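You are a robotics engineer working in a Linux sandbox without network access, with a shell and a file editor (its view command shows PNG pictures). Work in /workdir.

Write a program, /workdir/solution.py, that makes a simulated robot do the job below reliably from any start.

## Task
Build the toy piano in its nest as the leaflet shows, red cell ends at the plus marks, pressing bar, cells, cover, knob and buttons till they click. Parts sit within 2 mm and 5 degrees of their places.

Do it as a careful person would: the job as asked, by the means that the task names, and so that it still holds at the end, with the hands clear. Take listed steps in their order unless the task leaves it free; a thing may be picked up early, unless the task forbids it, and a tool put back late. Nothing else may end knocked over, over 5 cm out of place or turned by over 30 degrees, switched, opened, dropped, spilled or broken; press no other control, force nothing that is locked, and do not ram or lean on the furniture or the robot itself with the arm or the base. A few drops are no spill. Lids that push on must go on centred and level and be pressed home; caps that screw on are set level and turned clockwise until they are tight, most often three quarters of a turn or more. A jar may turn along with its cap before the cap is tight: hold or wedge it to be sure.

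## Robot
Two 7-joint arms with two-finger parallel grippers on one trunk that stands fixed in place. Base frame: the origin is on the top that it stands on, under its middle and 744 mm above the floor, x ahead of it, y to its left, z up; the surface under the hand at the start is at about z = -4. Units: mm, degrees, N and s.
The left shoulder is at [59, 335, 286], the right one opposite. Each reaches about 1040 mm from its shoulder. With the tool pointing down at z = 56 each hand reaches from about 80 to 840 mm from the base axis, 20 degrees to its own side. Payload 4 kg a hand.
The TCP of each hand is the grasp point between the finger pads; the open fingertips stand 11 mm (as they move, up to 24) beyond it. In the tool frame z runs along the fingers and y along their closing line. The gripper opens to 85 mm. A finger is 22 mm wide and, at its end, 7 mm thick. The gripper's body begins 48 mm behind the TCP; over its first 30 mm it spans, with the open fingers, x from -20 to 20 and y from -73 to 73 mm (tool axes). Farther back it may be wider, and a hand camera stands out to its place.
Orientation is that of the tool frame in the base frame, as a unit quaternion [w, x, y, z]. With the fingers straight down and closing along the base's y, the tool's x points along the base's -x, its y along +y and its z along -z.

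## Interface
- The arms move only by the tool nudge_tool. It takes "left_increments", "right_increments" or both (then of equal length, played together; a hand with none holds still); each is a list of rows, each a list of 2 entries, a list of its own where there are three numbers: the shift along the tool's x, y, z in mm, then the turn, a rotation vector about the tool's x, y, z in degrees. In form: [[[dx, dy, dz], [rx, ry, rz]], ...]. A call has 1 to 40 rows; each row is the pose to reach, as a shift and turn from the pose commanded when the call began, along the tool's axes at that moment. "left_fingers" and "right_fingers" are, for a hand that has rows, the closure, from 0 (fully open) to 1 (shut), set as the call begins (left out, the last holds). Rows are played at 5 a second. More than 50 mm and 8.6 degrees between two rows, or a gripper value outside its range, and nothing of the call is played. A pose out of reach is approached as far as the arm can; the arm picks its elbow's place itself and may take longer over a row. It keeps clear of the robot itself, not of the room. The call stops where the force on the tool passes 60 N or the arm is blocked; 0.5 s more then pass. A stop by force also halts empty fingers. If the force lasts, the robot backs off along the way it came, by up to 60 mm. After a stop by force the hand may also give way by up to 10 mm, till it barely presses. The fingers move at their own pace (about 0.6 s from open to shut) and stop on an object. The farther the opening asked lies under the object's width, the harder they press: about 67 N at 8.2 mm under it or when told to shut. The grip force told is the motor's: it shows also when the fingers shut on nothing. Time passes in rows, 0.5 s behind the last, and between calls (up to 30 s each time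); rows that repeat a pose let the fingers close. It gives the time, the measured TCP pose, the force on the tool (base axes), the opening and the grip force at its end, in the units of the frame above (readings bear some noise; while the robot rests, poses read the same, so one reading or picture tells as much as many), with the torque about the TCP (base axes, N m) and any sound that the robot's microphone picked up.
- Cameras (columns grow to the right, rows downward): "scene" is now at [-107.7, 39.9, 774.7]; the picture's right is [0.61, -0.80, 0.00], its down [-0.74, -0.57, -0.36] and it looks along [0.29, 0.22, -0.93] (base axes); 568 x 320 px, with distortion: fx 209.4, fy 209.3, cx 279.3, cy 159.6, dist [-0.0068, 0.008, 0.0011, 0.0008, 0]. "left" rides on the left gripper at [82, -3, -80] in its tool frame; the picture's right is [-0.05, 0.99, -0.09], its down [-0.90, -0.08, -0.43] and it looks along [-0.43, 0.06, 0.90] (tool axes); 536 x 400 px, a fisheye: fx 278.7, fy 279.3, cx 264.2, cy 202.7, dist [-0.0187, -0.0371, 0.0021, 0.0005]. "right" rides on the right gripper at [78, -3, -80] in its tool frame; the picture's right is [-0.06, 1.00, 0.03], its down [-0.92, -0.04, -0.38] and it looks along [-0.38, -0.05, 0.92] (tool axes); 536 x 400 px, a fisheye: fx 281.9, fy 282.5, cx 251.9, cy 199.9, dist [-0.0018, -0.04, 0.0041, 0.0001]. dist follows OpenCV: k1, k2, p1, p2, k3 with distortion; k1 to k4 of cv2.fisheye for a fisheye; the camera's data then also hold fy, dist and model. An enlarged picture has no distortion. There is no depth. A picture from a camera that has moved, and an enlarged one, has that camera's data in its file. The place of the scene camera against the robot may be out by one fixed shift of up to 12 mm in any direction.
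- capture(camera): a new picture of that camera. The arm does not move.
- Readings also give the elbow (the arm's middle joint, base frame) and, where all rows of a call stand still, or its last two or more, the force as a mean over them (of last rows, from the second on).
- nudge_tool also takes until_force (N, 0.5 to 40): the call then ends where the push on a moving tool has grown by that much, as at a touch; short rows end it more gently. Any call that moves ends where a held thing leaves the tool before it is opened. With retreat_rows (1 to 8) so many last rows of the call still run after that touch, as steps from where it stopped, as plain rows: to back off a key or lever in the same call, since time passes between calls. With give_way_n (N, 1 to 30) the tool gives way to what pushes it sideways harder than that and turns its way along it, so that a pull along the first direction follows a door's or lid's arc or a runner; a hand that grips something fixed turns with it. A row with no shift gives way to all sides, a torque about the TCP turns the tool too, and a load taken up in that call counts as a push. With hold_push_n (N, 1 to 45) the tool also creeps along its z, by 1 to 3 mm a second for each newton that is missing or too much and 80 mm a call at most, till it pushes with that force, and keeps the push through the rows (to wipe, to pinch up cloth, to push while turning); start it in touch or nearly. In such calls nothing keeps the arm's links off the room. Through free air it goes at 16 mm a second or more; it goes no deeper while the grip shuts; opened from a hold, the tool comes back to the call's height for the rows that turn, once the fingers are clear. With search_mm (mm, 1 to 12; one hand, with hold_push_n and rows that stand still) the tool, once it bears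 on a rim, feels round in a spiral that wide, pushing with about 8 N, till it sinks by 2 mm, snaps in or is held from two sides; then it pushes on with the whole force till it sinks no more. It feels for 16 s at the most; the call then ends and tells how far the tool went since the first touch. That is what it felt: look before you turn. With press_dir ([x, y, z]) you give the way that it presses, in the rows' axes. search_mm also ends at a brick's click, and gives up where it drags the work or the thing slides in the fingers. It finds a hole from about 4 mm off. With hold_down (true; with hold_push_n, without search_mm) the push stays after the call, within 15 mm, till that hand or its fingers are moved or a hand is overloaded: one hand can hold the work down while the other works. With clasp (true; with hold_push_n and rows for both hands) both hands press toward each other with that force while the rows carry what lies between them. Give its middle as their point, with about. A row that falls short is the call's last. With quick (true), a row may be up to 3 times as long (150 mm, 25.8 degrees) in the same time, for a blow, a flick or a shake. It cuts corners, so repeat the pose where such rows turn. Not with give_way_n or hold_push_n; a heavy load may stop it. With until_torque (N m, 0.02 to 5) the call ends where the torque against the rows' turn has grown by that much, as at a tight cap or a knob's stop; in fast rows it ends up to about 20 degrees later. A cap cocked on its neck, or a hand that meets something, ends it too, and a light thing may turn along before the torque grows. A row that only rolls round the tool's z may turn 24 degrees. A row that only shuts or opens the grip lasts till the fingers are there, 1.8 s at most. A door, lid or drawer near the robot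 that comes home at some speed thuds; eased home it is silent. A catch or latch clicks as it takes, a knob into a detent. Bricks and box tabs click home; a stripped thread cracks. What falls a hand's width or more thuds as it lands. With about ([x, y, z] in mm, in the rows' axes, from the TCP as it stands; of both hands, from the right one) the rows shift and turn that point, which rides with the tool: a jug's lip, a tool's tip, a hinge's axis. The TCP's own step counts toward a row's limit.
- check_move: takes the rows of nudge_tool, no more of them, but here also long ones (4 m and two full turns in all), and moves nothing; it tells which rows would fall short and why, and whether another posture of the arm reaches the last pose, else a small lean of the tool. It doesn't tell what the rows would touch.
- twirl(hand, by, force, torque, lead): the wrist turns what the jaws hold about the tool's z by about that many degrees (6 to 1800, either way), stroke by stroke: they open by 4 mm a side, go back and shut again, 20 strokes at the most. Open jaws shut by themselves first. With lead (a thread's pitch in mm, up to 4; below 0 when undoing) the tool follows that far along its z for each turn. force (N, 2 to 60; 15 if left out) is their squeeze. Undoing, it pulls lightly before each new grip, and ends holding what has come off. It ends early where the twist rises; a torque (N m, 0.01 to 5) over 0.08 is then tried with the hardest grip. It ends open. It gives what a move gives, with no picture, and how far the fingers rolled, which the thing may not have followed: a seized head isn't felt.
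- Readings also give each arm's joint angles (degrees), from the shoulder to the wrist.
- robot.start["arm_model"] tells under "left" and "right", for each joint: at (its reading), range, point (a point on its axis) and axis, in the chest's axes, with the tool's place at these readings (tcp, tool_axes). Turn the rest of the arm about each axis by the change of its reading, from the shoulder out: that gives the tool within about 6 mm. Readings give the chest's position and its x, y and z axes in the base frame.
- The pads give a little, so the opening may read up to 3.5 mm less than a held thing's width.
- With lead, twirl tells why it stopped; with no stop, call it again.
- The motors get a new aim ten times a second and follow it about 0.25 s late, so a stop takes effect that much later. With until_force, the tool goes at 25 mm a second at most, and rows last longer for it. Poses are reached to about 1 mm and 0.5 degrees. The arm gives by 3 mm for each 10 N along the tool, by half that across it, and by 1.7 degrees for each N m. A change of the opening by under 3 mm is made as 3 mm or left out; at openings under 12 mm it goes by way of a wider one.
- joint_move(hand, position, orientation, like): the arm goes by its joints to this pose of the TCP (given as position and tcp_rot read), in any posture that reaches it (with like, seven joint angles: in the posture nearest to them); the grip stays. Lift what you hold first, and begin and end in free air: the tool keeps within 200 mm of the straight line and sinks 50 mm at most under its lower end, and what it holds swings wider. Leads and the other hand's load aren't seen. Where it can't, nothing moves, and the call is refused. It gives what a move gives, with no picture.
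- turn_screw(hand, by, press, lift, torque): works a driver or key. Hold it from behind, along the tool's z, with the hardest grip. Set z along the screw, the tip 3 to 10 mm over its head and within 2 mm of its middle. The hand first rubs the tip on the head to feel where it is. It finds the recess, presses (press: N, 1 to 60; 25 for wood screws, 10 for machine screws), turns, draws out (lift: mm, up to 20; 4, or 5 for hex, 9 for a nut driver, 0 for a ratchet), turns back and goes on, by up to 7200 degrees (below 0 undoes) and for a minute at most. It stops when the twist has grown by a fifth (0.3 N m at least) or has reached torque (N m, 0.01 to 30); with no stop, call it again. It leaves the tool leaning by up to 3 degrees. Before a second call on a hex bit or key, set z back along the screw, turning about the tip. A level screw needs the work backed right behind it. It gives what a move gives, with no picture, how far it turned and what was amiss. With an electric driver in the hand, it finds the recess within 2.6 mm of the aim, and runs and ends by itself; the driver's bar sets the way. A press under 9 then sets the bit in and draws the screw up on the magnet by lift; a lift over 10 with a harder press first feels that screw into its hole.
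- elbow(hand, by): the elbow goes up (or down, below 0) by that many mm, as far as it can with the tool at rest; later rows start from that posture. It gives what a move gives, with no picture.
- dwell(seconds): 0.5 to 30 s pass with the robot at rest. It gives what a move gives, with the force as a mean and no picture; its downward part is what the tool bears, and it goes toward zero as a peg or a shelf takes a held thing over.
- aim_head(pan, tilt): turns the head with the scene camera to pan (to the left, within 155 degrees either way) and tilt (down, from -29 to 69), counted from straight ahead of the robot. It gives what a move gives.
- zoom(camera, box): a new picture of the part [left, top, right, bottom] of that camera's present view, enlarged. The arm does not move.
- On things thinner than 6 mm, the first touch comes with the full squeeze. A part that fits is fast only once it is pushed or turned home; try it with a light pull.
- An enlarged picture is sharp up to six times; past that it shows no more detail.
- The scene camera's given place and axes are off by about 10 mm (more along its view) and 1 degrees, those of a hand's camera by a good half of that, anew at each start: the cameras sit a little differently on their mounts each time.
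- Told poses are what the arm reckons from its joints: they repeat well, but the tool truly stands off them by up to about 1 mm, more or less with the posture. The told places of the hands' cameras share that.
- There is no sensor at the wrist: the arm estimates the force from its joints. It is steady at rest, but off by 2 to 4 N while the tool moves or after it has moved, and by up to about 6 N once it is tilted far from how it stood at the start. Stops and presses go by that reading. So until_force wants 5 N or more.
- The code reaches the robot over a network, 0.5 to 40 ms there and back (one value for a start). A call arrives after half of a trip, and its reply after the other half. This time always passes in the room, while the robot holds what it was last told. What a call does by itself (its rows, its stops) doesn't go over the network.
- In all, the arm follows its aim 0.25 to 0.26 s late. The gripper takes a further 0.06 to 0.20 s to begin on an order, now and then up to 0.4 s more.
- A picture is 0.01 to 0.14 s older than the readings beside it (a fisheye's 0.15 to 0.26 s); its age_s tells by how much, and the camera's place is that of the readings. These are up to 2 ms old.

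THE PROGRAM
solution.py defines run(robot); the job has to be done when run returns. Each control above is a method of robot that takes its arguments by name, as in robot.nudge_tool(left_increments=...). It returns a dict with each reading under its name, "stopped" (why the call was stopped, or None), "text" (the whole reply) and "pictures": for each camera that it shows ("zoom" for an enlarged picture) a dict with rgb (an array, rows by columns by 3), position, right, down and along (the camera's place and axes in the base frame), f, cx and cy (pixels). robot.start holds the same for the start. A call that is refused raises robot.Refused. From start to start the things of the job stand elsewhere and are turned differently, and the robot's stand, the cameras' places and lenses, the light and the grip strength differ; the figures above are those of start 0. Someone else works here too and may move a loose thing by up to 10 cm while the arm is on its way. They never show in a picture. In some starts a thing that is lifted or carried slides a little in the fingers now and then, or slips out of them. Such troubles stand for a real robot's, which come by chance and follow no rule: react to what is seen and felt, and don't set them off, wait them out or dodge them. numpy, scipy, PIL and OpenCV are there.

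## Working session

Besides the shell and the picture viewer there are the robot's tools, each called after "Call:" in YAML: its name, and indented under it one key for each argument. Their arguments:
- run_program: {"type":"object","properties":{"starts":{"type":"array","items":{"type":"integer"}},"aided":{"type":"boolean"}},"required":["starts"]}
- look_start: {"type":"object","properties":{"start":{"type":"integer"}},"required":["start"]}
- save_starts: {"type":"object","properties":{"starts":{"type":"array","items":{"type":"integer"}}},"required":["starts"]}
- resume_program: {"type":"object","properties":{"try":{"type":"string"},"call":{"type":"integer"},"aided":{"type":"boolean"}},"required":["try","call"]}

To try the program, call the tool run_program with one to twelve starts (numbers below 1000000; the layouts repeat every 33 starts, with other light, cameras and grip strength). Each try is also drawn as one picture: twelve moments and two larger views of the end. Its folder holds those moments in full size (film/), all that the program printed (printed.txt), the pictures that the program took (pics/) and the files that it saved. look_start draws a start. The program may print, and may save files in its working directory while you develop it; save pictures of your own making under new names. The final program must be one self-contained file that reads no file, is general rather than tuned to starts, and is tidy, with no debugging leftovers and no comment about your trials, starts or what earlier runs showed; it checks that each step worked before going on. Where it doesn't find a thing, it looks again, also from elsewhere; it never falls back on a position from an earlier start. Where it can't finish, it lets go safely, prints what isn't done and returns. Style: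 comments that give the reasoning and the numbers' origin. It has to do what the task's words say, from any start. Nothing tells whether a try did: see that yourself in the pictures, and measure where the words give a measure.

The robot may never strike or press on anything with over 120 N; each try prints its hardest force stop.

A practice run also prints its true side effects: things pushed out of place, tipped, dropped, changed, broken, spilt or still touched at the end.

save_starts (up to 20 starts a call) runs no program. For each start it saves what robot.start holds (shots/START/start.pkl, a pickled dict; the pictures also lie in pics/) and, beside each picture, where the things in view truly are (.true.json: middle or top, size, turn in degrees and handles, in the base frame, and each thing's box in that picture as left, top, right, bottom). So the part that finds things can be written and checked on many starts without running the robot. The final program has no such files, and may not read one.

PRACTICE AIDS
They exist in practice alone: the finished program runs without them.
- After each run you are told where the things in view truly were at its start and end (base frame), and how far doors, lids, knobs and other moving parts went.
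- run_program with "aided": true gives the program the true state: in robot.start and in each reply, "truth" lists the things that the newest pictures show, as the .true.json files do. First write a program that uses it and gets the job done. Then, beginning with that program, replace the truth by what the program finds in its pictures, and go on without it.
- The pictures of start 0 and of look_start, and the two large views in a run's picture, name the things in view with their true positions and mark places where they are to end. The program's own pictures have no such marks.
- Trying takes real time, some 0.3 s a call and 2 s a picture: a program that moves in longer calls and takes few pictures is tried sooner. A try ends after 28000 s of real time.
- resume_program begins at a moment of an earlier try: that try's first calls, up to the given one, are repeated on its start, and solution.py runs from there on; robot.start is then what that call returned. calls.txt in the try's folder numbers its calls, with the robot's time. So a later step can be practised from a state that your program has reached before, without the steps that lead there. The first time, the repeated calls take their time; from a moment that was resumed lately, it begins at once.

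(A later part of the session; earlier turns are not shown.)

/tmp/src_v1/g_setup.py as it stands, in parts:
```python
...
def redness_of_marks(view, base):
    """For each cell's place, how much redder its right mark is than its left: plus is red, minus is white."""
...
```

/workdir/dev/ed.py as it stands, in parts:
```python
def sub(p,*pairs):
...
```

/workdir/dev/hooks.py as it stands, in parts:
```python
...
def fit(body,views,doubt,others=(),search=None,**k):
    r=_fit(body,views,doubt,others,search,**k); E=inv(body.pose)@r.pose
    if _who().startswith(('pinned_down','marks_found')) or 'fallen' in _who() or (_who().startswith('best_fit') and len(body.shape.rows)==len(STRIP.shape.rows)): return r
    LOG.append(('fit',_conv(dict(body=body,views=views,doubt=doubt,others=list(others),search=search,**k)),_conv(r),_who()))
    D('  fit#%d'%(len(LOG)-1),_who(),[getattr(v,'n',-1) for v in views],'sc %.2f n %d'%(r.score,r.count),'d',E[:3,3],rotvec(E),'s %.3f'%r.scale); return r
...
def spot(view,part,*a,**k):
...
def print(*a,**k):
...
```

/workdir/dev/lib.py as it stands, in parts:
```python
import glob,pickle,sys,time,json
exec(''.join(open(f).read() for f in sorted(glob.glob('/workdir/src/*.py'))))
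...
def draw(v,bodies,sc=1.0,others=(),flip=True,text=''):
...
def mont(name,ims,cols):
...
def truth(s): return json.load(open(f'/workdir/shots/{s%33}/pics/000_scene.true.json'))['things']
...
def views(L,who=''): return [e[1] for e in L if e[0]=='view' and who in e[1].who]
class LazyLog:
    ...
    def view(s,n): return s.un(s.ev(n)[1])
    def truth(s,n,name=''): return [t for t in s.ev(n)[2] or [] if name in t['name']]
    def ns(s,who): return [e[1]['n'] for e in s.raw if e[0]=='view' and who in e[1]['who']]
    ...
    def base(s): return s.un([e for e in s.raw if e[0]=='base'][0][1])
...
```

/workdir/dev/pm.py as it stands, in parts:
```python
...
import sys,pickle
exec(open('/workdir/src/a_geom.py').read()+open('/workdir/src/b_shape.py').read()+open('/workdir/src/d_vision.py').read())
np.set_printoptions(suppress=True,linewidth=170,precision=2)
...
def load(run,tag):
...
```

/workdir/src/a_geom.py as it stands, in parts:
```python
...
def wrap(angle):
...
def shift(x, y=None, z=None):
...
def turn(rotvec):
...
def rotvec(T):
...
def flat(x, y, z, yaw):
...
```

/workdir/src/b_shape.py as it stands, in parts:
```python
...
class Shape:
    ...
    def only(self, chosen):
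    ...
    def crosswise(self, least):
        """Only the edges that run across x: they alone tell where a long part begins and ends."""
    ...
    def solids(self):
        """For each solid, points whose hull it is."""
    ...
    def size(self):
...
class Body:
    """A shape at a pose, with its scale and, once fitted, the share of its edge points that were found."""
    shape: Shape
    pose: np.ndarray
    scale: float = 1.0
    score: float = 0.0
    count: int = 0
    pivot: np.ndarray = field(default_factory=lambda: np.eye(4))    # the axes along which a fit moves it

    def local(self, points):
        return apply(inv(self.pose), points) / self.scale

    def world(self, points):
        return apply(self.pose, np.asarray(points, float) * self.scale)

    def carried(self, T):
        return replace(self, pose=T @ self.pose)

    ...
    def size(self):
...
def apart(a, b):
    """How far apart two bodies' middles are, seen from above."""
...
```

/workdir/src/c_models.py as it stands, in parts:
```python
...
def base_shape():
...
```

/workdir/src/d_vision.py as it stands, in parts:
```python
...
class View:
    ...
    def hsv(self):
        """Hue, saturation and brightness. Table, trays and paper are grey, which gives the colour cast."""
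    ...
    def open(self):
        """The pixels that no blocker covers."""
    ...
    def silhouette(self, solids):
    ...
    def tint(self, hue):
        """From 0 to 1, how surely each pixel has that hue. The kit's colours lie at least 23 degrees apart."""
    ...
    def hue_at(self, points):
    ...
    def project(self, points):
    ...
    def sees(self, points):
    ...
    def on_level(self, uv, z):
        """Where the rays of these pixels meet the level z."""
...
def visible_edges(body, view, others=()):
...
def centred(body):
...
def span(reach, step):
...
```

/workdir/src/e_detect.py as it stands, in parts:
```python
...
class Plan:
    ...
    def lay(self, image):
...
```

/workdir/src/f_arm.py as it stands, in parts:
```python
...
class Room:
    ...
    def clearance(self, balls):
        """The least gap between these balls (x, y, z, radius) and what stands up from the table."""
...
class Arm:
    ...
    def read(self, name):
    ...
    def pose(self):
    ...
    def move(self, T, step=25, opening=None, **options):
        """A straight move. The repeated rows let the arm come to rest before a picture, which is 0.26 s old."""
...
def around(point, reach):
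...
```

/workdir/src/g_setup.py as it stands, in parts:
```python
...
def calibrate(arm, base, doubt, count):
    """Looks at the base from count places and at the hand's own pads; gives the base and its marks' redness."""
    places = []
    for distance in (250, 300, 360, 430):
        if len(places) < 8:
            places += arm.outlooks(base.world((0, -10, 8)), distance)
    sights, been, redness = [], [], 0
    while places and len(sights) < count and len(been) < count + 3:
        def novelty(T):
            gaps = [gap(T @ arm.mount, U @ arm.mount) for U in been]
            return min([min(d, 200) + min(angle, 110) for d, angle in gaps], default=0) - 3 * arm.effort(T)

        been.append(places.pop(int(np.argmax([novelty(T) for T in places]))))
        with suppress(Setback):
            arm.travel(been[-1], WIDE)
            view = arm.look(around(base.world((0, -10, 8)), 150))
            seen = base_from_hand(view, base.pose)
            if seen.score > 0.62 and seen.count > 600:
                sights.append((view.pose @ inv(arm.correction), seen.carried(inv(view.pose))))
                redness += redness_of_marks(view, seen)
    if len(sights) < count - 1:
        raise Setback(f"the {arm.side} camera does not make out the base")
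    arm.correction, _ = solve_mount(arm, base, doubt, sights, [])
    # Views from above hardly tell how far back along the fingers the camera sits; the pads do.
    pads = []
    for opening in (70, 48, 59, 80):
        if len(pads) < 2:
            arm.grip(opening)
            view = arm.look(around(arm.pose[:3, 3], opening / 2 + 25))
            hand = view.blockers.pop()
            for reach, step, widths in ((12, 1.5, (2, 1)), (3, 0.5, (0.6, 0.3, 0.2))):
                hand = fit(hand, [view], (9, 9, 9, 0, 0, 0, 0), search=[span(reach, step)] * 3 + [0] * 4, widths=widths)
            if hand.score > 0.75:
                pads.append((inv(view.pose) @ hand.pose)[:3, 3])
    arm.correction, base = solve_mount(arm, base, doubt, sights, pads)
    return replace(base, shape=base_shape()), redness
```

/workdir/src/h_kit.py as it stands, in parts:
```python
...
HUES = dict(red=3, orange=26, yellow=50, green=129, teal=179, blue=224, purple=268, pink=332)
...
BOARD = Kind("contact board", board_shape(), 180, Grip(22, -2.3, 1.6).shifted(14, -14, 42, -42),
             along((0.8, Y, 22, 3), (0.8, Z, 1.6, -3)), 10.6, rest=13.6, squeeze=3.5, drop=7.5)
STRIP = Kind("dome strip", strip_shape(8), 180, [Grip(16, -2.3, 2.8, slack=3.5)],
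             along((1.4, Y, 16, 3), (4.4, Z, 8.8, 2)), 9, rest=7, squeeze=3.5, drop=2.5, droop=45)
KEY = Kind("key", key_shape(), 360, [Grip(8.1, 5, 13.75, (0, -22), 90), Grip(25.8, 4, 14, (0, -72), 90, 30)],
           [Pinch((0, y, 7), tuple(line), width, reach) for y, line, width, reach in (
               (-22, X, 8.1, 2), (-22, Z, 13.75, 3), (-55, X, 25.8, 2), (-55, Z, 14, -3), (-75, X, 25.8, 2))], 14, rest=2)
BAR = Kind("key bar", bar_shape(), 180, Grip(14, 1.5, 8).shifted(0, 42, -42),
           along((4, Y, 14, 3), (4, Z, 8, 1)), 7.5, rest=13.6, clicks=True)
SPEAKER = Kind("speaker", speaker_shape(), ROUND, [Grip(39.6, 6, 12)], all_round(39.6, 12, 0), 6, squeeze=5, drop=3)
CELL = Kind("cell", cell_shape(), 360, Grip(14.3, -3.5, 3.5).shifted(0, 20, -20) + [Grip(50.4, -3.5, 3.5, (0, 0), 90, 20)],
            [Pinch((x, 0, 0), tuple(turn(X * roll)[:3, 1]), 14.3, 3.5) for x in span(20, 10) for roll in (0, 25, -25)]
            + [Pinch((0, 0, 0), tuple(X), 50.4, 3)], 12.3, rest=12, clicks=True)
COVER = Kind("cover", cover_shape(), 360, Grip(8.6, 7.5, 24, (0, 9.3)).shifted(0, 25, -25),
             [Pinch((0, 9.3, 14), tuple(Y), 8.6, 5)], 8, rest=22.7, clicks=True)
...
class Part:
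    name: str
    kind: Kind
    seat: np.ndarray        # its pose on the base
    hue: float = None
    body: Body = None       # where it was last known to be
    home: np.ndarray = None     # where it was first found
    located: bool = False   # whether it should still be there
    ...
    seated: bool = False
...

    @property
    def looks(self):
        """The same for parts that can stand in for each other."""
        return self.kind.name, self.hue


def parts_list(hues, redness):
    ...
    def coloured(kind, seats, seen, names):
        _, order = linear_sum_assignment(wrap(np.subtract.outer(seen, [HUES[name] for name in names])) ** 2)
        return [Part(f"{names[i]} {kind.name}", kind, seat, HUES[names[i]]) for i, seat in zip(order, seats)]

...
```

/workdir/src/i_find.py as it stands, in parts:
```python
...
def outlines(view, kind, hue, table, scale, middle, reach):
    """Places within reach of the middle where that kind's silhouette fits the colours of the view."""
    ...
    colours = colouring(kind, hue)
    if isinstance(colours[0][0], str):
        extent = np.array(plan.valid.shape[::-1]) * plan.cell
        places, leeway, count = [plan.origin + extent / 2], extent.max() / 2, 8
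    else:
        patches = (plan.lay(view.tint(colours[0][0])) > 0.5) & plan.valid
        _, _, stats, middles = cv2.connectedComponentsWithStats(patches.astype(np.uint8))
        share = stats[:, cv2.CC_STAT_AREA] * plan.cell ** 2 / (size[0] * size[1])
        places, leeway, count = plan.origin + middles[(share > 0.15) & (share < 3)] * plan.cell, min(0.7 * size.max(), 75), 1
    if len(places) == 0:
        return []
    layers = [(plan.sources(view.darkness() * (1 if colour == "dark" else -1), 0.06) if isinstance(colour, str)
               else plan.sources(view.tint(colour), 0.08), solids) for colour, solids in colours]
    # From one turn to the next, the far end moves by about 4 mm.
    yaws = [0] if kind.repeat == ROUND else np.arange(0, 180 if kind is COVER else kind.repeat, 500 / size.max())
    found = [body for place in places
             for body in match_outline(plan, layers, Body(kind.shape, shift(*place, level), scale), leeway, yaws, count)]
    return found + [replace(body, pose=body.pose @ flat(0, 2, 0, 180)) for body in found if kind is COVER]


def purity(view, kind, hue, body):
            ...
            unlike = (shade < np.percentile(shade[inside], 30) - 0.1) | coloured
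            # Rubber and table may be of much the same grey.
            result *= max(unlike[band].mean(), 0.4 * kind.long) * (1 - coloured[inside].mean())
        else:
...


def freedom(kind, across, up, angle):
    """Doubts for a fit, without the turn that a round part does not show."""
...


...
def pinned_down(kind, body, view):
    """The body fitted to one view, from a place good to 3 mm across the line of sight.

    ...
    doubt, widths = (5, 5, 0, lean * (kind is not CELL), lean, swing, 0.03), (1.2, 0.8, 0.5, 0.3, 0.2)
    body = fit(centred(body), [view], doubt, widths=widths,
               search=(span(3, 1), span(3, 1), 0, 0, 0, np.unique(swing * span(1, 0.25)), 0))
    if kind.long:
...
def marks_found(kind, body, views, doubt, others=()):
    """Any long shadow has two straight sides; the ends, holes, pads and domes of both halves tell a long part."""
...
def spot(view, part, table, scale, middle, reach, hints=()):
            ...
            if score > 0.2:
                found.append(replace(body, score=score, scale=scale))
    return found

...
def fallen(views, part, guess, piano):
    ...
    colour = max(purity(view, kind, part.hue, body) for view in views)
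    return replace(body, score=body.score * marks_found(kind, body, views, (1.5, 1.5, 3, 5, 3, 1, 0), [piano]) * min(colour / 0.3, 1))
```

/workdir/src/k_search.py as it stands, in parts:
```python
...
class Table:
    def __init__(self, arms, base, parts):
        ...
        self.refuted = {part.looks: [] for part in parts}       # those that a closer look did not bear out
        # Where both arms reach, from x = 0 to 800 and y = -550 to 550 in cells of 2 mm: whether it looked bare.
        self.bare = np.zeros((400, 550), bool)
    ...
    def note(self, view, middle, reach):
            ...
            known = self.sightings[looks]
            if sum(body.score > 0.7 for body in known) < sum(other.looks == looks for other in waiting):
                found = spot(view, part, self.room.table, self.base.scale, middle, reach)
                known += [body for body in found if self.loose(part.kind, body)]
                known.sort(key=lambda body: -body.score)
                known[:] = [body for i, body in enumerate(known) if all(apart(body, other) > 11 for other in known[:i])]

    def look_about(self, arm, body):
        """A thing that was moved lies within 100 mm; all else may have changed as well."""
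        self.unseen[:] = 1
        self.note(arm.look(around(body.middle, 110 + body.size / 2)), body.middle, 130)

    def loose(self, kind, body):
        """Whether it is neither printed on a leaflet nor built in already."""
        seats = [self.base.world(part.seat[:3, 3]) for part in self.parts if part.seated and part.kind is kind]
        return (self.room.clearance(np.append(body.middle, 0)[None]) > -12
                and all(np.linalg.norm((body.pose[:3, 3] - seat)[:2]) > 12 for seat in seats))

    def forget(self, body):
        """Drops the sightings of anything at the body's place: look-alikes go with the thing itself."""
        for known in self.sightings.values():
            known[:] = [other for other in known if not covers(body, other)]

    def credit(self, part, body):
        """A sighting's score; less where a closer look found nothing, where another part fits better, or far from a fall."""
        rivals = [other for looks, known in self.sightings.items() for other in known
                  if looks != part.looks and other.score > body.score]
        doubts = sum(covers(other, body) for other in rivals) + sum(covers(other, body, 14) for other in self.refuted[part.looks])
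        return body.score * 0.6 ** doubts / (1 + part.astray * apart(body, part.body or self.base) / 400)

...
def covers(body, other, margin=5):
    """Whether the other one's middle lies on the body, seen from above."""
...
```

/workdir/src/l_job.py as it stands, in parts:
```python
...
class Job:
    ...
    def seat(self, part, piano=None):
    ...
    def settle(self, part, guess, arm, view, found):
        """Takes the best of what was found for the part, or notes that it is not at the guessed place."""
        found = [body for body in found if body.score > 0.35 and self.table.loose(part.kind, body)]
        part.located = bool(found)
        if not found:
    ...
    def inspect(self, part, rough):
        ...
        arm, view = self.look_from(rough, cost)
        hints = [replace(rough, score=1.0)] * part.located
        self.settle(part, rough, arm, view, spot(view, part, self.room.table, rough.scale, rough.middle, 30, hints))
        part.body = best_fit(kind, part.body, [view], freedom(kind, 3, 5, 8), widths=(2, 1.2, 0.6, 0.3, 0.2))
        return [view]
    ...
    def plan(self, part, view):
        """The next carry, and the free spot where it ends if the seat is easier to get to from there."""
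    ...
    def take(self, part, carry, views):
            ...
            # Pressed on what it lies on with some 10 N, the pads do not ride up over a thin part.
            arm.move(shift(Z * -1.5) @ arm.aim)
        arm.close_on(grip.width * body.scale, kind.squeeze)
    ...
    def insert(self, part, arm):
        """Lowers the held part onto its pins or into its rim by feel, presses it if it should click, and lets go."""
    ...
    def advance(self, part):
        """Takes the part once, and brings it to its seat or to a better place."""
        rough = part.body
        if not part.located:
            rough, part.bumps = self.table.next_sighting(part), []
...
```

View /workdir/v/a.png

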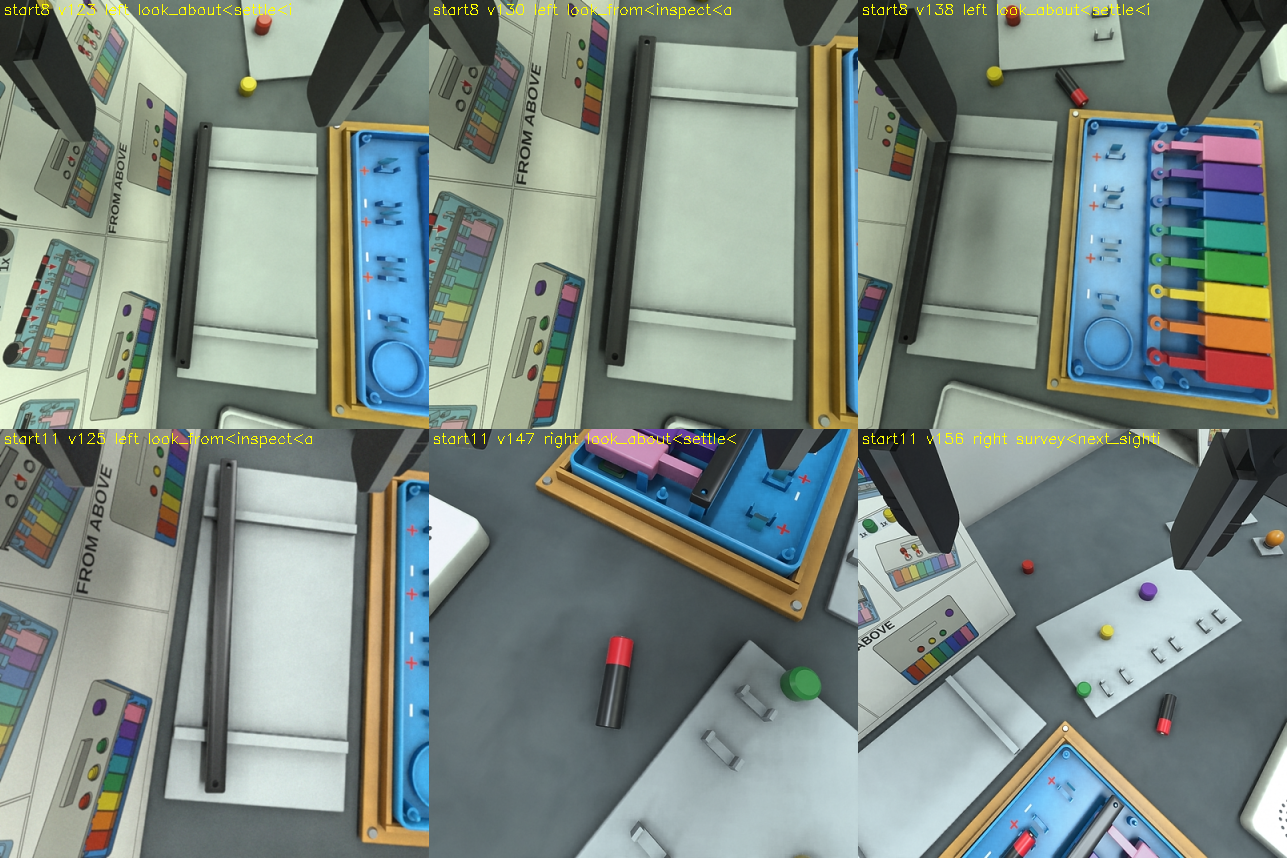

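```bash
cd /workdir && cat src/e_detect.py | sed -n '8,200p'; sed -n '/^def bar_shape/,/^def cap_shape/p' src/c_models.py; cat dev/t2.py
```

```text
        self.view, self.z, self.cell = view, z, cell
        corners = view.on_level(np.array([(0, 0), (1, 0), (0, 1), (1, 1)]) * view.size, z)[:, :2]
        self.origin = np.maximum(corners.min(0), np.asarray(middle[:2]) - reach)
        end = np.maximum(np.minimum(corners.max(0), np.asarray(middle[:2]) + reach), self.origin + 8 * cell)
        x, y = np.meshgrid(*(np.arange(a, b, cell) for a, b in zip(self.origin, end)))
        self.uv = view.project(np.dstack([x, y, np.full_like(x, z)]))[0]
        self.valid = view.shows(self.uv, 1)

    def lay(self, image):
        return sample(image, self.uv)

    def sources(self, likeness, soft):
        """The divergence of the likeness's gradient, clipped so that every clear edge counts alike.

        Its sum over a silhouette is the length of outline along which likeness falls outward.
        """
        image = cv2.GaussianBlur(self.lay(likeness.astype(np.float32)), (0, 0), 0.9)
        gy, gx = np.gradient(image)
        weight = self.valid / (np.hypot(gx, gy) + soft)
        return -(np.gradient(gx * weight, axis=1) + np.gradient(gy * weight, axis=0)).astype(np.float32)

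    def rings(self, radius, count):
        """The middles and scores of the best circles of that radius, be they lighter or darker than the ground."""
        gy, gx = np.gradient(cv2.GaussianBlur(self.lay(self.view.darkness()), (0, 0), 0.7))
        # Squared, a slope and its opposite are the same complex number.
        slopes = (gx + 1j * gy) ** 2 / (gx ** 2 + gy ** 2 + 0.02 ** 2) * self.valid
        steps = span(radius + 4, self.cell)
        offsets = steps + 1j * steps[:, None]
        ring = np.exp(-0.5 * ((np.abs(offsets) - radius) / 1.2) ** 2)
        ring = ring / ring.sum() * np.exp(2j * np.angle(offsets))
        scores = sum(cv2.filter2D(part(slopes).astype(np.float32), -1, part(ring)) for part in (np.real, np.imag))
        return [(self.origin + np.array(peak) * self.cell, score) for peak, score in peaks_of(scores, count, 20 / self.cell)]


def peaks_of(scores, count, apart):
    for _ in range(count):
        _, score, _, peak = cv2.minMaxLoc(scores)
        cv2.circle(scores, peak, int(apart), -1.0, -1)
        yield peak, score


def stencil(plan, body, solids, half):
    """The body's silhouette on the plan, in a square around the body's origin."""
    fine = np.zeros((4 * (2 * half + 1),) * 2, np.uint8)
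    eye = plan.view.eye
    for corners in solids:
        p = body.world(corners)
        shadow = eye[:2] + (p - eye)[:, :2] * (plan.z - eye[2]) / (p[:, 2:] - eye[2])
        px = ((shadow - body.pose[:2, 3]) / plan.cell + half + 0.5) * 4 - 0.5
        cv2.fillConvexPoly(fine, cv2.convexHull(np.rint(px).astype(np.int32)), 255)
    return cv2.resize(fine, None, fx=0.25, fy=0.25, interpolation=cv2.INTER_AREA).astype(np.float32) / 255


def match_outline(plan, layers, body, reach, yaws, count=1):
    """The best places within reach of the body's for its silhouette, each scored from 0 to 1.

    layers: for each of its colours, the sources of that colour and the solids that have it.
    """
    half = int((np.linalg.norm(body.shape.corners(), axis=1).max() * body.scale + 15) / plan.cell)
    wide = half + int(reach / plan.cell)
    at = np.rint((body.pose[:2, 3] - plan.origin) / plan.cell)
    cut = np.float32([[1, 0, wide - at[0]], [0, 1, wide - at[1]]])
    windows = [cv2.warpAffine(sources, cut, (2 * wide + 1,) * 2) for sources, _ in layers]
    found = []
    for yaw in yaws:
        spin = turn(Z * (yaw - yaw_of(body.pose))) @ shift(-body.pose[:3, 3])
        masks = [stencil(plan, body.carried(shift(body.pose[:3, 3]) @ spin), solids, half) for _, solids in layers]
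        scores = (sum(cv2.matchTemplate(window, mask, cv2.TM_CCORR) for window, mask in zip(windows, masks))
                  / sum(np.hypot(*np.gradient(mask)).sum() for mask in masks))
        for peak, score in peaks_of(scores, min(count, 4), half / 4):
            place = plan.origin + (at + peak - (wide - half)) * plan.cell
            found.append(replace(body.carried(shift(*place, body.pose[2, 3]) @ spin), score=score))
    # Matches that differ by less than a fifth of the length and half of the width are the same one.
    corners, kept = body.shape.corners(), []
    for new in sorted(found, key=lambda new: -new.score):
        if len(kept) < count and all(np.any(np.abs(old.local(new.world(corners)) - corners)
                                            > np.ptp(corners, axis=0) * (0.2, 0.5, 1)) for old in kept):
            kept.append(new)
    return kept


def bar_shape():
    s = Shape(0.6)
    s.box((-122, -7, 0), (122, 7, 8), 1.2, step=1.5)
    for x in (-116, 116):
        s.hole(x, 2.2, 8)
    return s


def speaker_shape():
    s = Shape(1.0)
    s.drum((0, 0, 0), 19.8, 12)
    s.circle((0, 0, 0), 19.8, -90, 0)
    s.circle((0, 0, 12), 19.8, 90, 0)
    return s


def cell_shape():
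    """Origin in the middle, the red end toward +x."""
    s = Shape(0.8)
    s.drum((-25.2, 0, 0), 7.13, 49.2, axis=0)
    s.circle((-25.2, 0, 0), 7.13, -90, 0, axis=0, rounding=0.4)
    s.circle((24, 0, 0), 7.13, 90, 0, axis=0, rounding=0.4)
    s.circle((7.9, 0, 0), 7.13, 0, 0, axis=0)
    return s


def cap_shape(r, shoulder, top_r, height):
exec(open('/workdir/dev/lib.py').read())
K=dict(board=(BOARD,[0]),strip=(STRIP,[0]),bar=(BAR,[0]),key=(KEY,HUES.values()),speaker=(SPEAKER,[0]),cell=(CELL,[0]),cover=(COVER,[0]))
for s in sys.argv[2:]:
    L=LazyLog(int(s) if s.isdigit() else s); B=L.base; tz=B.pose[2,3]-10.6; V=[L.view(n) for n in L.ns('survey<run')]
    T={(t['name'],tuple(t['centre'])):t for n in range(V[-1].n+1) for t in L.truth(n)}.values()
    for kind,hues in [K[k] for k in sys.argv[1].split(',')]:
        t0=time.time(); good=[];bad=[]
        for v in V:
            for b in [b for h in hues for b in spot(v,Part("",kind,None,h),tz,B.scale,v.on_level(v.centre-(0,60),tz),300)]:
                d=[b.middle-t['centre'] for t in T if t['name'].endswith(kind.name)]
                d=min(d,key=np.linalg.norm) if d else b.middle; e=np.linalg.norm(d[:2])
                (good if e<15 else bad).append('%.2f'%(b.score)+('/%d'%e if e<15 else 'v%d'%v.n+str(B.local(b.middle)[:2].round().astype(int))))
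        print(s,kind.name,'%.1fs'%((time.time()-t0)/len(V)),'GOOD',' '.join(sorted(good)[:14]),' BAD',' '.join(sorted(bad)[::-1][:4]))
```

```bash
cd /workdir && mkdir -p dev/data && cat > dev/mk.py <<'EOF'
# extracts the searching views of runs, with the truth
exec(open('/workdir/dev/lib.py').read())
for r in sys.argv[1:]:
    r=r.split('/')[-1]; L=LazyLog(r)
    raw=[e for e in L.raw if e[0]=='base' or e[0]=='view' and any(w in e[1]['who'] for w in('survey','look_from','look_about'))]
    pickle.dump(raw,open(f'/workdir/dev/data/{r}.pkl','wb')); print(r,len(raw),end='; ')
EOF
python dev/mk.py runs/016_* runs/012_start7 runs/012_start22; cat > dev/t2.py <<'EOF'
# t2.py kind [fp]: detection over dev/data; lists the worst true ones with their components, and with fp the best false ones
exec(open('/workdir/dev/lib.py').read())
K=dict(board=BOARD,strip=STRIP,bar=BAR,key=KEY,speaker=SPEAKER,cell=CELL,cover=COVER); kind=K[sys.argv[1]]; FP='fp' in sys.argv
C={}
def rec(name,get):
    f=globals()[name]
    def g(*a,**k): r=f(*a,**k); C[name]=get(r,a); return r
    globals()[name]=g
rec('marks_found',lambda r,a:r); rec('pinned_down',lambda r,a:(a[1].score,r.score)); ALL=[]
rec('purity',lambda r,a:ALL.append((a[3].middle,*C['pinned_down'],C['marks_found'],r)))
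good=[];bad=[];t0=time.time()
for f in sorted(glob.glob('/workdir/dev/data/*.pkl')):
    L=object.__new__(LazyLog); L.raw=pickle.load(open(f,'rb')); L.memo={}; B=L.base; tz=B.pose[2,3]-10.6; r=f.split('/')[-1][:-4]; used=0
    for n in L.ns(''):
        L.memo={}; T=[t for t in L.truth(n) if t['name'].endswith(kind.name)]
        free=[t for t in T if np.any(np.abs(B.local(np.array(t['centre'],float))[:2]+(0,12))>(140,100)) and t['tilt']<20]
        if not free or used>=(8 if FP or kind is KEY else 22): continue
        v=L.view(n)
        for t in free:
            c=np.array(t['centre'],float); h=HUES.get(t['name'].split()[0]); ends=np.array([c+B.pose[:3,0]*x for x in span(110,22)]) if kind.long or kind is COVER else around(c,kind.size/2)
            if v.sees(ends).mean()<0.9: continue
            ALL.clear(); used+=1/len(free)
            F=spot(v,Part('',kind,None,h),tz,B.scale,*((v.on_level(v.centre-(0,60),tz),300) if FP else (c,30)))
            near=[b.score for b in F if np.linalg.norm((b.middle-c)[:2])<12]; comp=[a[1:] for a in ALL if np.linalg.norm((a[0]-c)[:2])<12]
            good.append((max(near,default=0),r,n,np.array(max(comp,key=lambda a:a[1],default=0))))
            bad+=[(b.score,r,n,B.local(b.middle)[:2].round()) for b in F if all(np.linalg.norm((b.middle-t['centre'])[:2])>14 for t in T) and B.local(b.middle)[1]<243]
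print(kind.name,len(good),'pct',np.percentile([g[0] for g in good],[2,5,10,25,50]),'%.1fs'%((time.time()-t0)/len(good)),' (rough, fit*marks, marks, purity)')
for g in sorted(good,key=lambda g:g[0])[:int(os.environ.get('N',12))]: print('  %.2f'%g[0],*g[1:])
for g in sorted(bad,key=lambda g:-g[0])[:6]: print(' BAD %.2f'%g[0],*g[1:])
EOF
sed -i 's/^import glob,pickle/import os,glob,pickle/' dev/lib.py; export OMP_NUM_THREADS=1; (python dev/t2.py bar > /tmp/a.txt 2>&1 & python dev/t2.py cell > /tmp/b.txt 2>&1; wait); cat /tmp/a.txt /tmp/b.txt
```

```text
016_start11 78; 016_start12 97; 016_start19 32; 016_start2 46; 016_start22 33; 016_start33 213; 016_start4 38; 016_start8 129; 012_start7 11; 012_start22 27; key bar 80 pct [0.   0.   0.   0.   0.49] 0.5s  (rough, fit*marks, marks, purity)
  0.00 012_start22 123 [0.37 0.29 0.56 0.51]
  0.00 012_start22 125 0
  0.00 012_start22 128 [0.35 0.24 0.4  0.4 ]
  0.00 012_start22 132 [0.37 0.25 0.47 0.53]
  0.00 012_start22 136 [0.34 0.25 0.48 0.4 ]
  0.00 012_start22 138 0
  0.00 012_start22 144 0
  0.00 016_start11 30 [0.67 0.16 0.2  0.99]
  0.00 016_start11 122 [0.59 0.17 0.22 0.82]
  0.00 016_start11 123 [0.6  0.21 0.25 0.89]
  0.00 016_start11 125 [0.59 0.21 0.27 0.84]
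  0.00 016_start22 20 [0.54 0.08 0.22 0.68]
 BAD 0.32 016_start33 13 [ -1. 161.]
 BAD 0.25 016_start8 188 [-56. 101.]
 BAD 0.25 016_start8 200 [-64. 104.]
 BAD 0.24 016_start2 18 [ 27. 241.]
 BAD 0.23 016_start11 122 [ 11. 104.]
 BAD 0.23 016_start12 13 [-10. 170.]
cell 266 pct [0.   0.05 0.27 0.47 0.7 ] 0.1s  (rough, fit*marks, marks, purity)
  0.00 016_start11 124 0
  0.00 016_start12 17 [0.53 0.98 1.   0.12]
  0.00 016_start12 165 [0.67 0.99 1.   0.15]
  0.00 016_start12 166 [0.54 0.95 1.   0.1 ]
  0.00 016_start12 166 [0.67 0.98 1.   0.17]
  0.00 016_start12 173 [0.56 0.74 1.   0.1 ]
  0.00 016_start8 136 [0.52 0.9  1.   0.13]
  0.00 016_start8 140 [0.5  0.9  1.   0.15]
  0.00 016_start8 141 [0.6  0.92 1.   0.2 ]
  0.00 016_start8 142 [0.41 0.82 1.   0.2 ]
  0.00 016_start8 144 [0.51 0.87 1.   0.16]
  0.00 016_start8 184 [0.5  0.87 1.   0.21]
```

```bash
cd /workdir && cat > /tmp/m.py <<'EOF'
exec(open('/workdir/dev/lib.py').read())
ims=[]
for r,ns in (('016_start8',(130,)),('016_start11',(125,30)),('016_start22',(20,))):
    L=LazyLog(r); B=L.base; tz=B.pose[2,3]-10.6
    for n in ns:
        v=L.view(n); t=L.truth(n,'bar')[0]; c=np.array(t['centre'],float)
        R=[b for b in outlines(v,BAR,None,tz,B.scale,c,30) if np.linalg.norm((b.middle-c)[:2])<25]
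        b=max((pinned_down(BAR,x,v) for x in R),key=lambda b:b.score)
        print(r,n,[(round(x.score,2),x.middle-c) for x in R],'%.2f'%b.score,b.middle-c,b.pose[2,:3],b.scale/B.scale,t.get('size'),B.scale*244)
        im=draw(v,[b],3,flip=False)
        for x in (-112,112):
            u=np.clip((v.project(b.world((x,0,4)))[0]*3).astype(int),130,im.shape[0]-130); ims.append(im[u[1]-130:u[1]+130,u[0]-130:u[0]+130])
mont('a',ims,4)
EOF
python /tmp/m.py; sed -n '/^def visible_edges/,/^def votes/p' src/d_vision.py
```

```text
016_start8 130 [(0.57, array([8.36, 0.36, 0.12])), (0.56, array([12.36, 12.36,  0.12]))] 0.11 [ 6.17 -4.8  -0.04] [0.03 0.05 1.  ] 0.9764256451768085 [238.0, 14.0, 8.0] 238.3664435676751
016_start11 125 [(0.59, array([ 4.36, -1.64, -0.53]))] 0.21 [ 3.85  1.68 -0.53] [-0.02  0.02  1.  ] 1.000507668041597 [239.0, 14.0, 8.0] 239.17814983340398
016_start11 30 [(0.67, array([ 2.36,  0.36, -0.53]))] 0.16 [ 2.14 -4.27 -0.16] [0.13 0.13 0.98] 1.036241853398906 [239.0, 14.0, 8.0] 239.17814983340398
016_start22 20 [(0.54, array([-9.64, -1.64,  1.26]))] 0.08 [-10.37   2.7    1.22] [0.01 0.02 1.  ] 0.9893423734368418 [245.0, 14.0, 8.0] 244.27365018149266
def visible_edges(body, view, others=()):
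    eye = body.local(view.eye)
    points, facing, outline = body.shape.seen_from(eye)
    # A rounded edge is sharp only as an outline; seen face on, its place depends on the light.
    facing &= outline | (body.shape.rows[:, 12] < 0.7)
    uv, depth = view.project(body.world(points))
    index = np.flatnonzero(facing & view.shows(uv) & (depth > 20))
    index = index[~body.shape.hides(points[index], eye)]
    index = index[~view.blocked(body.world(points[index]), others)]
    along = view.project(body.world(points[index] + 0.1 * body.shape.rows[index, 3:6]))[0] - uv[index]
    lengthwise = np.linalg.norm(along, axis=1) * depth[index] / view.f > 0.025
    index, along = index[lengthwise], unit(along[lengthwise])
    return Edges(view, index, points[index], uv[index], along[:, ::-1] * (1, -1), depth[index] / view.f,
                 outline[index])


def find_edges(edges, reach, keep=6):
    """Notes the sharpest colour steps within reach (mm) across each edge point."""
    half = int(np.clip(reach / np.median(edges.mm_per_px), 3, 70)) + 2
    steps = np.arange(-half, half + 1)
    line = edges.uv[:, None] + steps[None, :, None] * edges.normal[:, None]
    along = (edges.normal[:, ::-1] * (1, -1))[:, None]
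    profile = sum(sample(edges.view.smooth, line + along * k) for k in (-1.2, 0, 1.2)) / 3
    slope = np.linalg.norm(profile[:, 2:] - profile[:, :-2], axis=2) / 2
    before, middle, after = slope[:, :-2], slope[:, 1:-1], slope[:, 2:]
    peaks = np.where((middle >= before) & (middle > after), middle, 0)
    where = steps[2:-2] + 0.5 * (before - after) / np.minimum(before - 2 * middle + after, -1e-6) * (peaks > 0)
    best = np.argsort(-peaks, axis=1)[:, :keep]
    edges.offsets = np.take_along_axis(where, best, axis=1)
    peaks = np.take_along_axis(peaks, best, axis=1)
    edges.strength = peaks ** 4 / (peaks ** 4 + edges.view.grain ** 4) * (0.6 + 0.4 * peaks / (peaks + 10))
    return edges


def nearest_edges(edges, moved, width):
    """For each point, the miss (mm) to its likeliest edge, and that edge's weight."""
    miss = (edges.offsets - moved[:, None]) * edges.mm_per_px[:, None]
    width = np.maximum(width, 0.7 * edges.mm_per_px)[:, None]
    weight = edges.strength * np.exp(-0.5 * (miss / width) ** 2)
    best = np.argmax(weight, axis=1)[:, None]
    return np.take_along_axis(miss, best, 1)[:, 0], np.take_along_axis(weight, best, 1)[:, 0]


def nudged(body, x):
    """The body shifted and turned along its pivot's axes, and scaled."""
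    move = body.pivot @ shift(x[:3]) @ turn(x[3:6]) @ inv(body.pivot)
    return replace(body, pose=body.pose @ move, scale=body.scale + x[6])


def centred(body):
    return replace(body, pivot=shift(body.shape.corners().mean(0) * body.scale))


def rescaled(body, view, scale):
    """The body at another scale, and so much nearer or farther that it looks the same."""
    return replace(body.carried(shift((body.pose[:3, 3] - view.eye) * (scale / body.scale - 1))), scale=scale)


def fit(body, views, doubt, others=(), search=None, widths=(1.2, 0.6, 0.3, 0.2)):
    """Moves the body until its edges lie on those of the views.

    doubt: how far its x, y, z, three turns and scale may be off (0: not at all).
    search: ranges of the same seven values to be tried out in full beforehand.
    """
    doubt = np.array(doubt, float)
    free = np.flatnonzero(doubt)
    x = np.zeros(7)

    def gather(reach):
        here = nudged(body, x)
        found = [visible_edges(here, view, others) for view in views]
        found = [find_edges(e, reach) for e in found if len(e.index) > 3]
        slopes = [np.column_stack([e.moved(nudged(body, x + 1e-3 * row)) for row in np.eye(7)]) * 1e3
                  for e in found]
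        return found, slopes

    if search is not None:
        tries = np.array(list(itertools.product(*[np.atleast_1d(r) for r in search])), np.float32)
        found, slopes = gather(1.0)
        if found:
            reach = max(np.percentile((np.abs(J) @ np.abs(tries).max(0)) * e.mm_per_px, 90)
                        for e, J in zip(found, slopes))
            x = tries[np.argmax(sum(votes(find_edges(e, reach + 1, 12), J, tries, widths[0] * 0.6)
                                    for e, J in zip(found, slopes)))].astype(float)
    for width in widths:
        found, slopes = gather(2.5 * width)
        if not found:
            return replace(body, score=0.0, count=0)
        J = np.vstack([J * e.mm_per_px[:, None] for e, J in zip(found, slopes)])[:, free]
        # An edge is placed to about a pixel, and neighbouring points err alike: hence 0.3 mm at best.
        noise = np.concatenate([np.hypot(0.3, 1.5 * e.mm_per_px) for e in found])
        begin = x.copy()
        for _ in range(5):
            pairs = [nearest_edges(e, S @ (x - begin), width) for e, S in zip(found, slopes)]
            miss, weight = (np.concatenate(a) for a in zip(*pairs))
            weighted = J.T * (weight / noise ** 2)
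            normal = weighted @ J + np.diag(doubt[free] ** -2)
            x[free] += np.linalg.solve(normal, weighted @ miss - x[free] / doubt[free] ** 2)
    return replace(nudged(body, x), score=float(np.mean(np.minimum(weight / 0.4, 1))), count=len(weight))


def votes(edges, slopes, tries, width):
```

View /workdir/v/a.png

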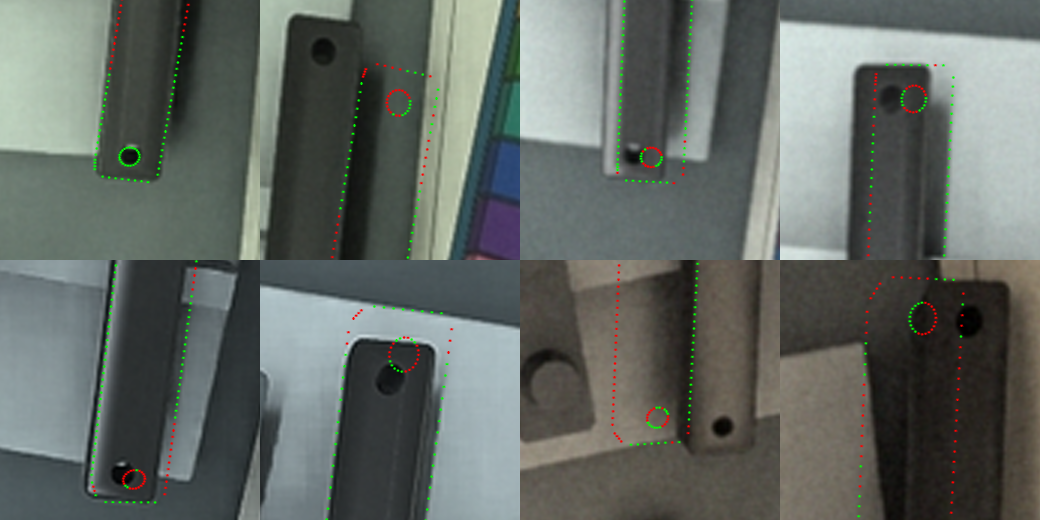

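```bash
cd /workdir && cat > /tmp/e.py <<'EOF'
import sys; sys.path.insert(0,'/workdir/dev')
from ed import sub
sub('i_find.py',
'''    body = fit(centred(body), [view], doubt, widths=widths,
.....def marks_found''','''    found = [fit(centred(body), [view], doubt, widths=widths,
                 search=(span(3, 1), span(3, 1), 0, 0, 0, np.unique(swing * span(1, 0.25)), 0))]
    if kind.long:
        slid = fit(replace(found[0], shape=body.shape.crosswise(0.85)), [view], (30, 0, 0, 0, 0, 0, 0.03), widths=(0.8, 0.5),
                   search=(span(35, 0.5), 0, 0, 0, 0, 0, span(0.03, 0.005)))
        found = [fit(centred(rough), [view], doubt, widths=widths[1:])
                 for rough in (replace(slid, shape=body.shape), between_ends(body, view))]
    found = [replace(body, score=body.score * marks_found(kind, body, [view], (0.5, 0.5, 0, 0, 0, 0, 0))) for body in found]
    return max(found, key=lambda body: body.score)


def between_ends(body, view):
    """The long body with each end sought by itself: the shadow beside it can mislead by its whole width."""
    x = body.shape.rows[:, 0]
    a, b = (fit(replace(body, shape=body.shape.only(side * x > x.max() - 25)), [view], (15, 15, 0, 0, 0, 0, 0), widths=(1, 0.5),
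                search=(span(24, 0.75), span(15, 0.75), 0, 0, 0, 0, 0)).world(X * side * x.max()) for side in (-1, 1))
    scale = np.clip(np.linalg.norm(b - a) / np.ptp(x), body.scale - 0.04, body.scale + 0.04)
    return replace(body, pose=flat(*(a + b) / 2, np.degrees(np.arctan2(*(b - a)[1::-1]))), scale=scale)


''',
'''            # Rubber and table may be of much the same grey.
            result *= max(unlike[band].mean(), 0.4 * kind.long) *''','''            # Rubber or a glossy cell may be of much the same grey as the table.
            result *= max(unlike[band].mean(), 0.6 * (colour == "dark")) *''',
'''    if isinstance(colours[0][0], str):
.....    layers = [''','''    extent = np.array(plan.valid.shape[::-1]) * plan.cell
    regions = [(plan.origin + extent / 2, extent.max() / 2, 8)]
    if not isinstance(colours[0][0], str):
        # Only around patches of its colour, unless one is so large (the base, the nest) that it may be joined to that.
        patches = (plan.lay(view.tint(colours[0][0])) > 0.5) & plan.valid
        _, _, stats, middles = cv2.connectedComponentsWithStats(patches.astype(np.uint8))
        share = stats[1:, cv2.CC_STAT_AREA] * plan.cell ** 2 / (size[0] * size[1])
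        regions = [(*regions[0][:2], 3)] * int(kind is KEY and any(share > 1.5)) + [
            (plan.origin + place * plan.cell, min(0.7 * size.max(), 75), 1) for place in middles[1:][(share > 0.15) & (share < 3)]]
    if not regions:
        return []
''',
'''    found = [body for place in places
''','''    found = [body for place, leeway, count in regions
''',
'''                found.append(replace(body, score=score, scale=scale))
''','''                found.append(replace(body, score=score, scale=scale, hue=hue_of(view, body, part)))
''',
'''def freedom(''','''def hue_of(view, body, part):
    """The mean hue of those of a key's pixels that have about the part's."""
    if part.kind is KEY:
        weights = view.silhouette([body.world(corners) for corners in body.shape.solids()]) * view.tint(part.hue)
        return part.hue + np.sum(weights * wrap(view.hsv[..., 0] - part.hue)) / (weights.sum() + 1)
    return None


def freedom(''',
'''    return replace(body, score=body.score * marks_found(kind, body, views, (1.5, 1.5, 3, 5, 3, 1, 0), [piano]) * min(colour / 0.3, 1))
''','''    marks = marks_found(kind, body, views, (1.5, 1.5, 3, 5, 3, 1, 0), [piano])
    # A pose that is mostly hidden has few edges to miss.
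    shown = body.count / sum(len(visible_edges(body, view).index) + 1 for view in views)
    return replace(body, score=body.score * marks * min(colour / 0.3, 1) * min(shown / 0.5, 1), hue=hue_of(views[0], body, part))
''')
sub('b_shape.py','''which a fit moves it
''','''which a fit moves it
    hue: float = None
''')
sub('h_kit.py','squeeze=3.5, drop=2.5, droop','squeeze=3.5, drop=3.5, droop',
'''    hue: float = None
''','''    colour: str = None
    hue: float = None       # the middle of the hues in which it is sought
''','return self.kind.name, self.hue','return self.kind.name, self.colour',
'kind, seat, HUES[names[i]])','kind, seat, names[i], HUES[names[i]])')
sub('k_search.py',
'''        # Where both arms reach''','''        self.key_hues = []
        # Where both arms reach''',
'''            if sum(body.score > 0.7 for body in known) <''','''            if sum(body.score > 0.7 and self.could_be(part, body) for body in known) <''',
'''                known += [body for body in found if self.loose(part.kind, body)]
''','''                found = [body for body in found if self.loose(part, body)]
                self.key_hues += [body.hue for body in found if part.kind is KEY and body.score > 0.6]
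                known += found
''',
'''                known[:] = [body for i, body in enumerate(known) if all(apart(body, other) > 11 for other in known[:i])]
''','''                known[:] = [body for i, body in enumerate(known) if all(apart(body, other) > 11 for other in known[:i])]
        for part in waiting:
            self.tune(part)

    @property
    def hue_shift(self):
        """The hues of all keys are shifted alike, by up to half of the step from red to orange."""
        shifts = span(15, 1)
        misses = np.abs(wrap(np.subtract.outer(np.subtract.outer(self.key_hues, shifts), list(HUES.values())))).min(2)
        return shifts[np.argmin(np.sum(np.minimum(misses, 12) ** 2, axis=0) + shifts ** 2 / 4)]

    def tune(self, part):
        """Sets the hues in which a key is sought; for one that may have fallen on the base, short of the base's."""
        if part.kind is KEY:
            part.hue = HUES[part.colour] + self.hue_shift
            step = wrap(self.base.hue - part.hue)
            if part.astray and 8 < abs(step) < 34:
                part.hue += step / 2 - np.copysign(17, step)

    def could_be(self, part, body):
        """Whether a key's hue is nearer to that part's than to any other key's."""
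        return body.hue is None or part.colour == min(HUES, key=lambda name: abs(wrap(body.hue - self.hue_shift - HUES[name])))
''',
'''    def loose(self, kind, body):.....    def forget''','''    def loose(self, part, body):
        """Whether it is neither printed on a leaflet nor built in; the ends of two cells in line look like one more."""
        seated = [Body(part.kind.shape, shift(self.base.world(other.seat[:3, 3])) @ turn(rotvec(self.base.pose)))
                  for other in self.parts if other.seated and other.looks == part.looks]
        return (self.room.clearance(np.append(body.middle, 0)[None]) > -12
                and not any(covers(other, body, 8) and abs(other.pose[:3, 0] @ body.pose[:3, 0]) > 0.97 for other in seated))

''',
'''        doubts = sum(covers(other, body) for other in rivals) + sum(covers(other, body, 14) for other in self.refuted[part.looks])
''','''        doubts = (sum(covers(other, body) for other in rivals) + 2 * (not self.could_be(part, body))
                  + sum(covers(other, body, 14) for other in self.refuted[part.looks]))
''',
'''                  if looks != part.looks and other.score > body.score]''','''                  if looks[0] != part.kind.name and other.score > body.score]''')
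sub('l_job.py',
'''        found = [body for body in found if body.score > 0.35 and self.table.loose(part.kind, body)]
''','''        # Out of all attitudes, some will match half of the edges of nearly anything.
        found = [body for body in found if body.score > (0.57 if part.astray and not part.kind.long else 0.33)
                 and self.table.loose(part, body) and self.table.could_be(part, body)]
''',
'''        hints = [replace(rough, score=1.0)] * part.located
        self.settle(part, rough, arm, view, spot(view, part, self.room.table, rough.scale, rough.middle, 30, hints))
''','''        found = spot(view, part, self.room.table, rough.scale, rough.middle, 30, [replace(rough, score=1.0)])
        self.settle(part, rough, arm, view, found)
''',
'arm.move(shift(Z * -1.5) @ arm.aim)','arm.move(shift(Z * -2.5) @ arm.aim)',
'''        rough = part.body
        if not part.located:''','''        self.table.tune(part)
        rough = part.body
        if not part.located:''')
sub('g_setup.py','''    sights, been, redness = [], [], 0
''','''    sights, been, redness, hue = [], [], 0, None
''','''                redness += redness_of_marks(view, seen)
''','''                redness += redness_of_marks(view, seen)
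                hue = view.hue_at(seen.world([(x, -25, 0) for x in span(110, 5)]))
''','replace(base, shape=base_shape()), redness','replace(base, shape=base_shape(), hue=hue), redness')
sub('dev/t2.py',"Part('',kind,None,h)","Part('',kind,None,None,h)","rec('marks_found',lambda r,a:r)","rec('marks_found',lambda r,a:r)")
EOF
python /tmp/e.py; export OMP_NUM_THREADS=1; (for k in bar board key; do N=7 python dev/t2.py $k; done > /tmp/a.txt 2>&1 & for k in cell strip speaker cover; do N=6 python dev/t2.py $k; done > /tmp/b.txt 2>&1; wait); cat /tmp/a.txt /tmp/b.txt | grep -v "BAD 0.2"
```

```text
key bar 80 pct [0.   0.   0.   0.27 0.53] 0.7s  (rough, fit*marks, marks, purity)
  0.00 012_start22 125 [0.53 0.22 0.37 0.6 ]
  0.00 012_start22 136 [0.34 0.25 0.33 0.6 ]
  0.00 012_start22 138 [0.44 0.24 0.45 0.67]
  0.00 016_start4 18 [0.37 0.18 0.44 0.64]
  0.00 016_start8 122 [0.57 0.19 0.22 0.6 ]
  0.00 016_start8 130 0
  0.00 016_start8 131 [0.44 0.1  0.23 0.61]
 BAD 0.32 016_start33 13 [ -1. 161.]
contact board 31 pct [0.58 0.59 0.6  0.65 0.71] 0.2s  (rough, fit*marks, marks, purity)
  0.56 016_start33 17 [0.53 0.96 1.   0.42]
  0.59 016_start33 13 [0.54 0.96 1.   0.45]
  0.59 012_start7 13 [0.59 0.99 1.   0.4 ]
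  0.60 012_start22 11 [0.52 0.92 0.96 0.53]
  0.61 016_start22 10 [0.54 0.9  0.91 0.56]
  0.62 016_start22 11 [0.53 0.94 0.97 0.54]
  0.62 012_start22 10 [0.54 0.9  0.91 0.57]
key 280 pct [0.64 0.69 0.76 0.87 0.9 ] 0.1s  (rough, fit*marks, marks, purity)
  0.34 016_start12 74 [0.61 0.88 1.   0.41]
  0.44 016_start22 11 [0.72 0.95 1.   0.47]
  0.52 016_start8 14 [0.69 0.94 1.   0.55]
  0.56 012_start22 11 [0.73 0.95 1.   0.59]
  0.60 016_start12 14 [0.64 0.95 1.   0.64]
  0.63 016_start22 60 [0.64 0.9  1.   0.71]
  0.65 016_start12 15 [0.65 0.78 1.   0.84]
cell 266 pct [0.27 0.3  0.35 0.52 0.7 ] 0.1s  (rough, fit*marks, marks, purity)
  0.00 016_start11 124 0
  0.00 016_start8 142 [0.41 0.82 1.   0.34]
  0.23 016_start8 12 [0.42 0.61 1.   0.58]
  0.23 016_start33 37 [0.38 0.8  1.   0.5 ]
  0.26 016_start8 133 [0.46 0.84 1.   0.44]
  0.27 016_start12 173 [0.56 0.74 1.   0.43]
dome strip 49 pct [0.   0.   0.   0.28 0.52] 1.1s  (rough, fit*marks, marks, purity)
  0.00 016_start33 35 [0.31 0.35 0.49 0.6 ]
  0.00 016_start33 42 [0.38 0.28 0.18 0.6 ]
  0.00 016_start33 46 [0.34 0.21 0.37 0.6 ]
  0.00 016_start33 56 [0.25 0.32 0.44 0.6 ]
  0.00 016_start33 66 [0.27 0.32 0.4  0.6 ]
  0.00 016_start33 67 0
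 BAD 0.40 012_start7 19 [ 29. 182.]
 BAD 0.34 016_start11 13 [-28. 174.]
 BAD 0.32 016_start33 10 [-28. 168.]
 BAD 0.31 016_start2 20 [ 56. 175.]
 BAD 0.31 016_start19 13 [-21. 169.]
 BAD 0.30 016_start19 10 [ 35. 173.]
speaker 64 pct [0.   0.27 0.47 0.61 0.69] 0.1s  (rough, fit*marks, marks, purity)
  0.00 016_start8 144 0
  0.00 016_start8 165 0
  0.00 016_start8 189 0
  0.25 016_start8 133 [0.25 0.75 1.   0.86]
  0.37 016_start8 186 [0.3  0.79 1.   1.  ]
  0.41 016_start4 118 [0.43 0.63 1.   1.  ]
cover 75 pct [0.44 0.59 0.72 0.84 0.87] 0.5s  (rough, fit*marks, marks, purity)
  0.39 016_start22 15 [0.34 0.78 1.   0.94]
  0.39 012_start22 15 [0.34 0.78 1.   0.95]
  0.50 016_start2 162 [0.41 0.84 1.   0.94]
  0.54 016_start22 10 [0.5 0.7 1.  1. ]
  0.61 016_start19 11 [0.46 0.87 1.   1.  ]
  0.70 016_start33 85 [0.47 0.97 1.   1.  ]
```

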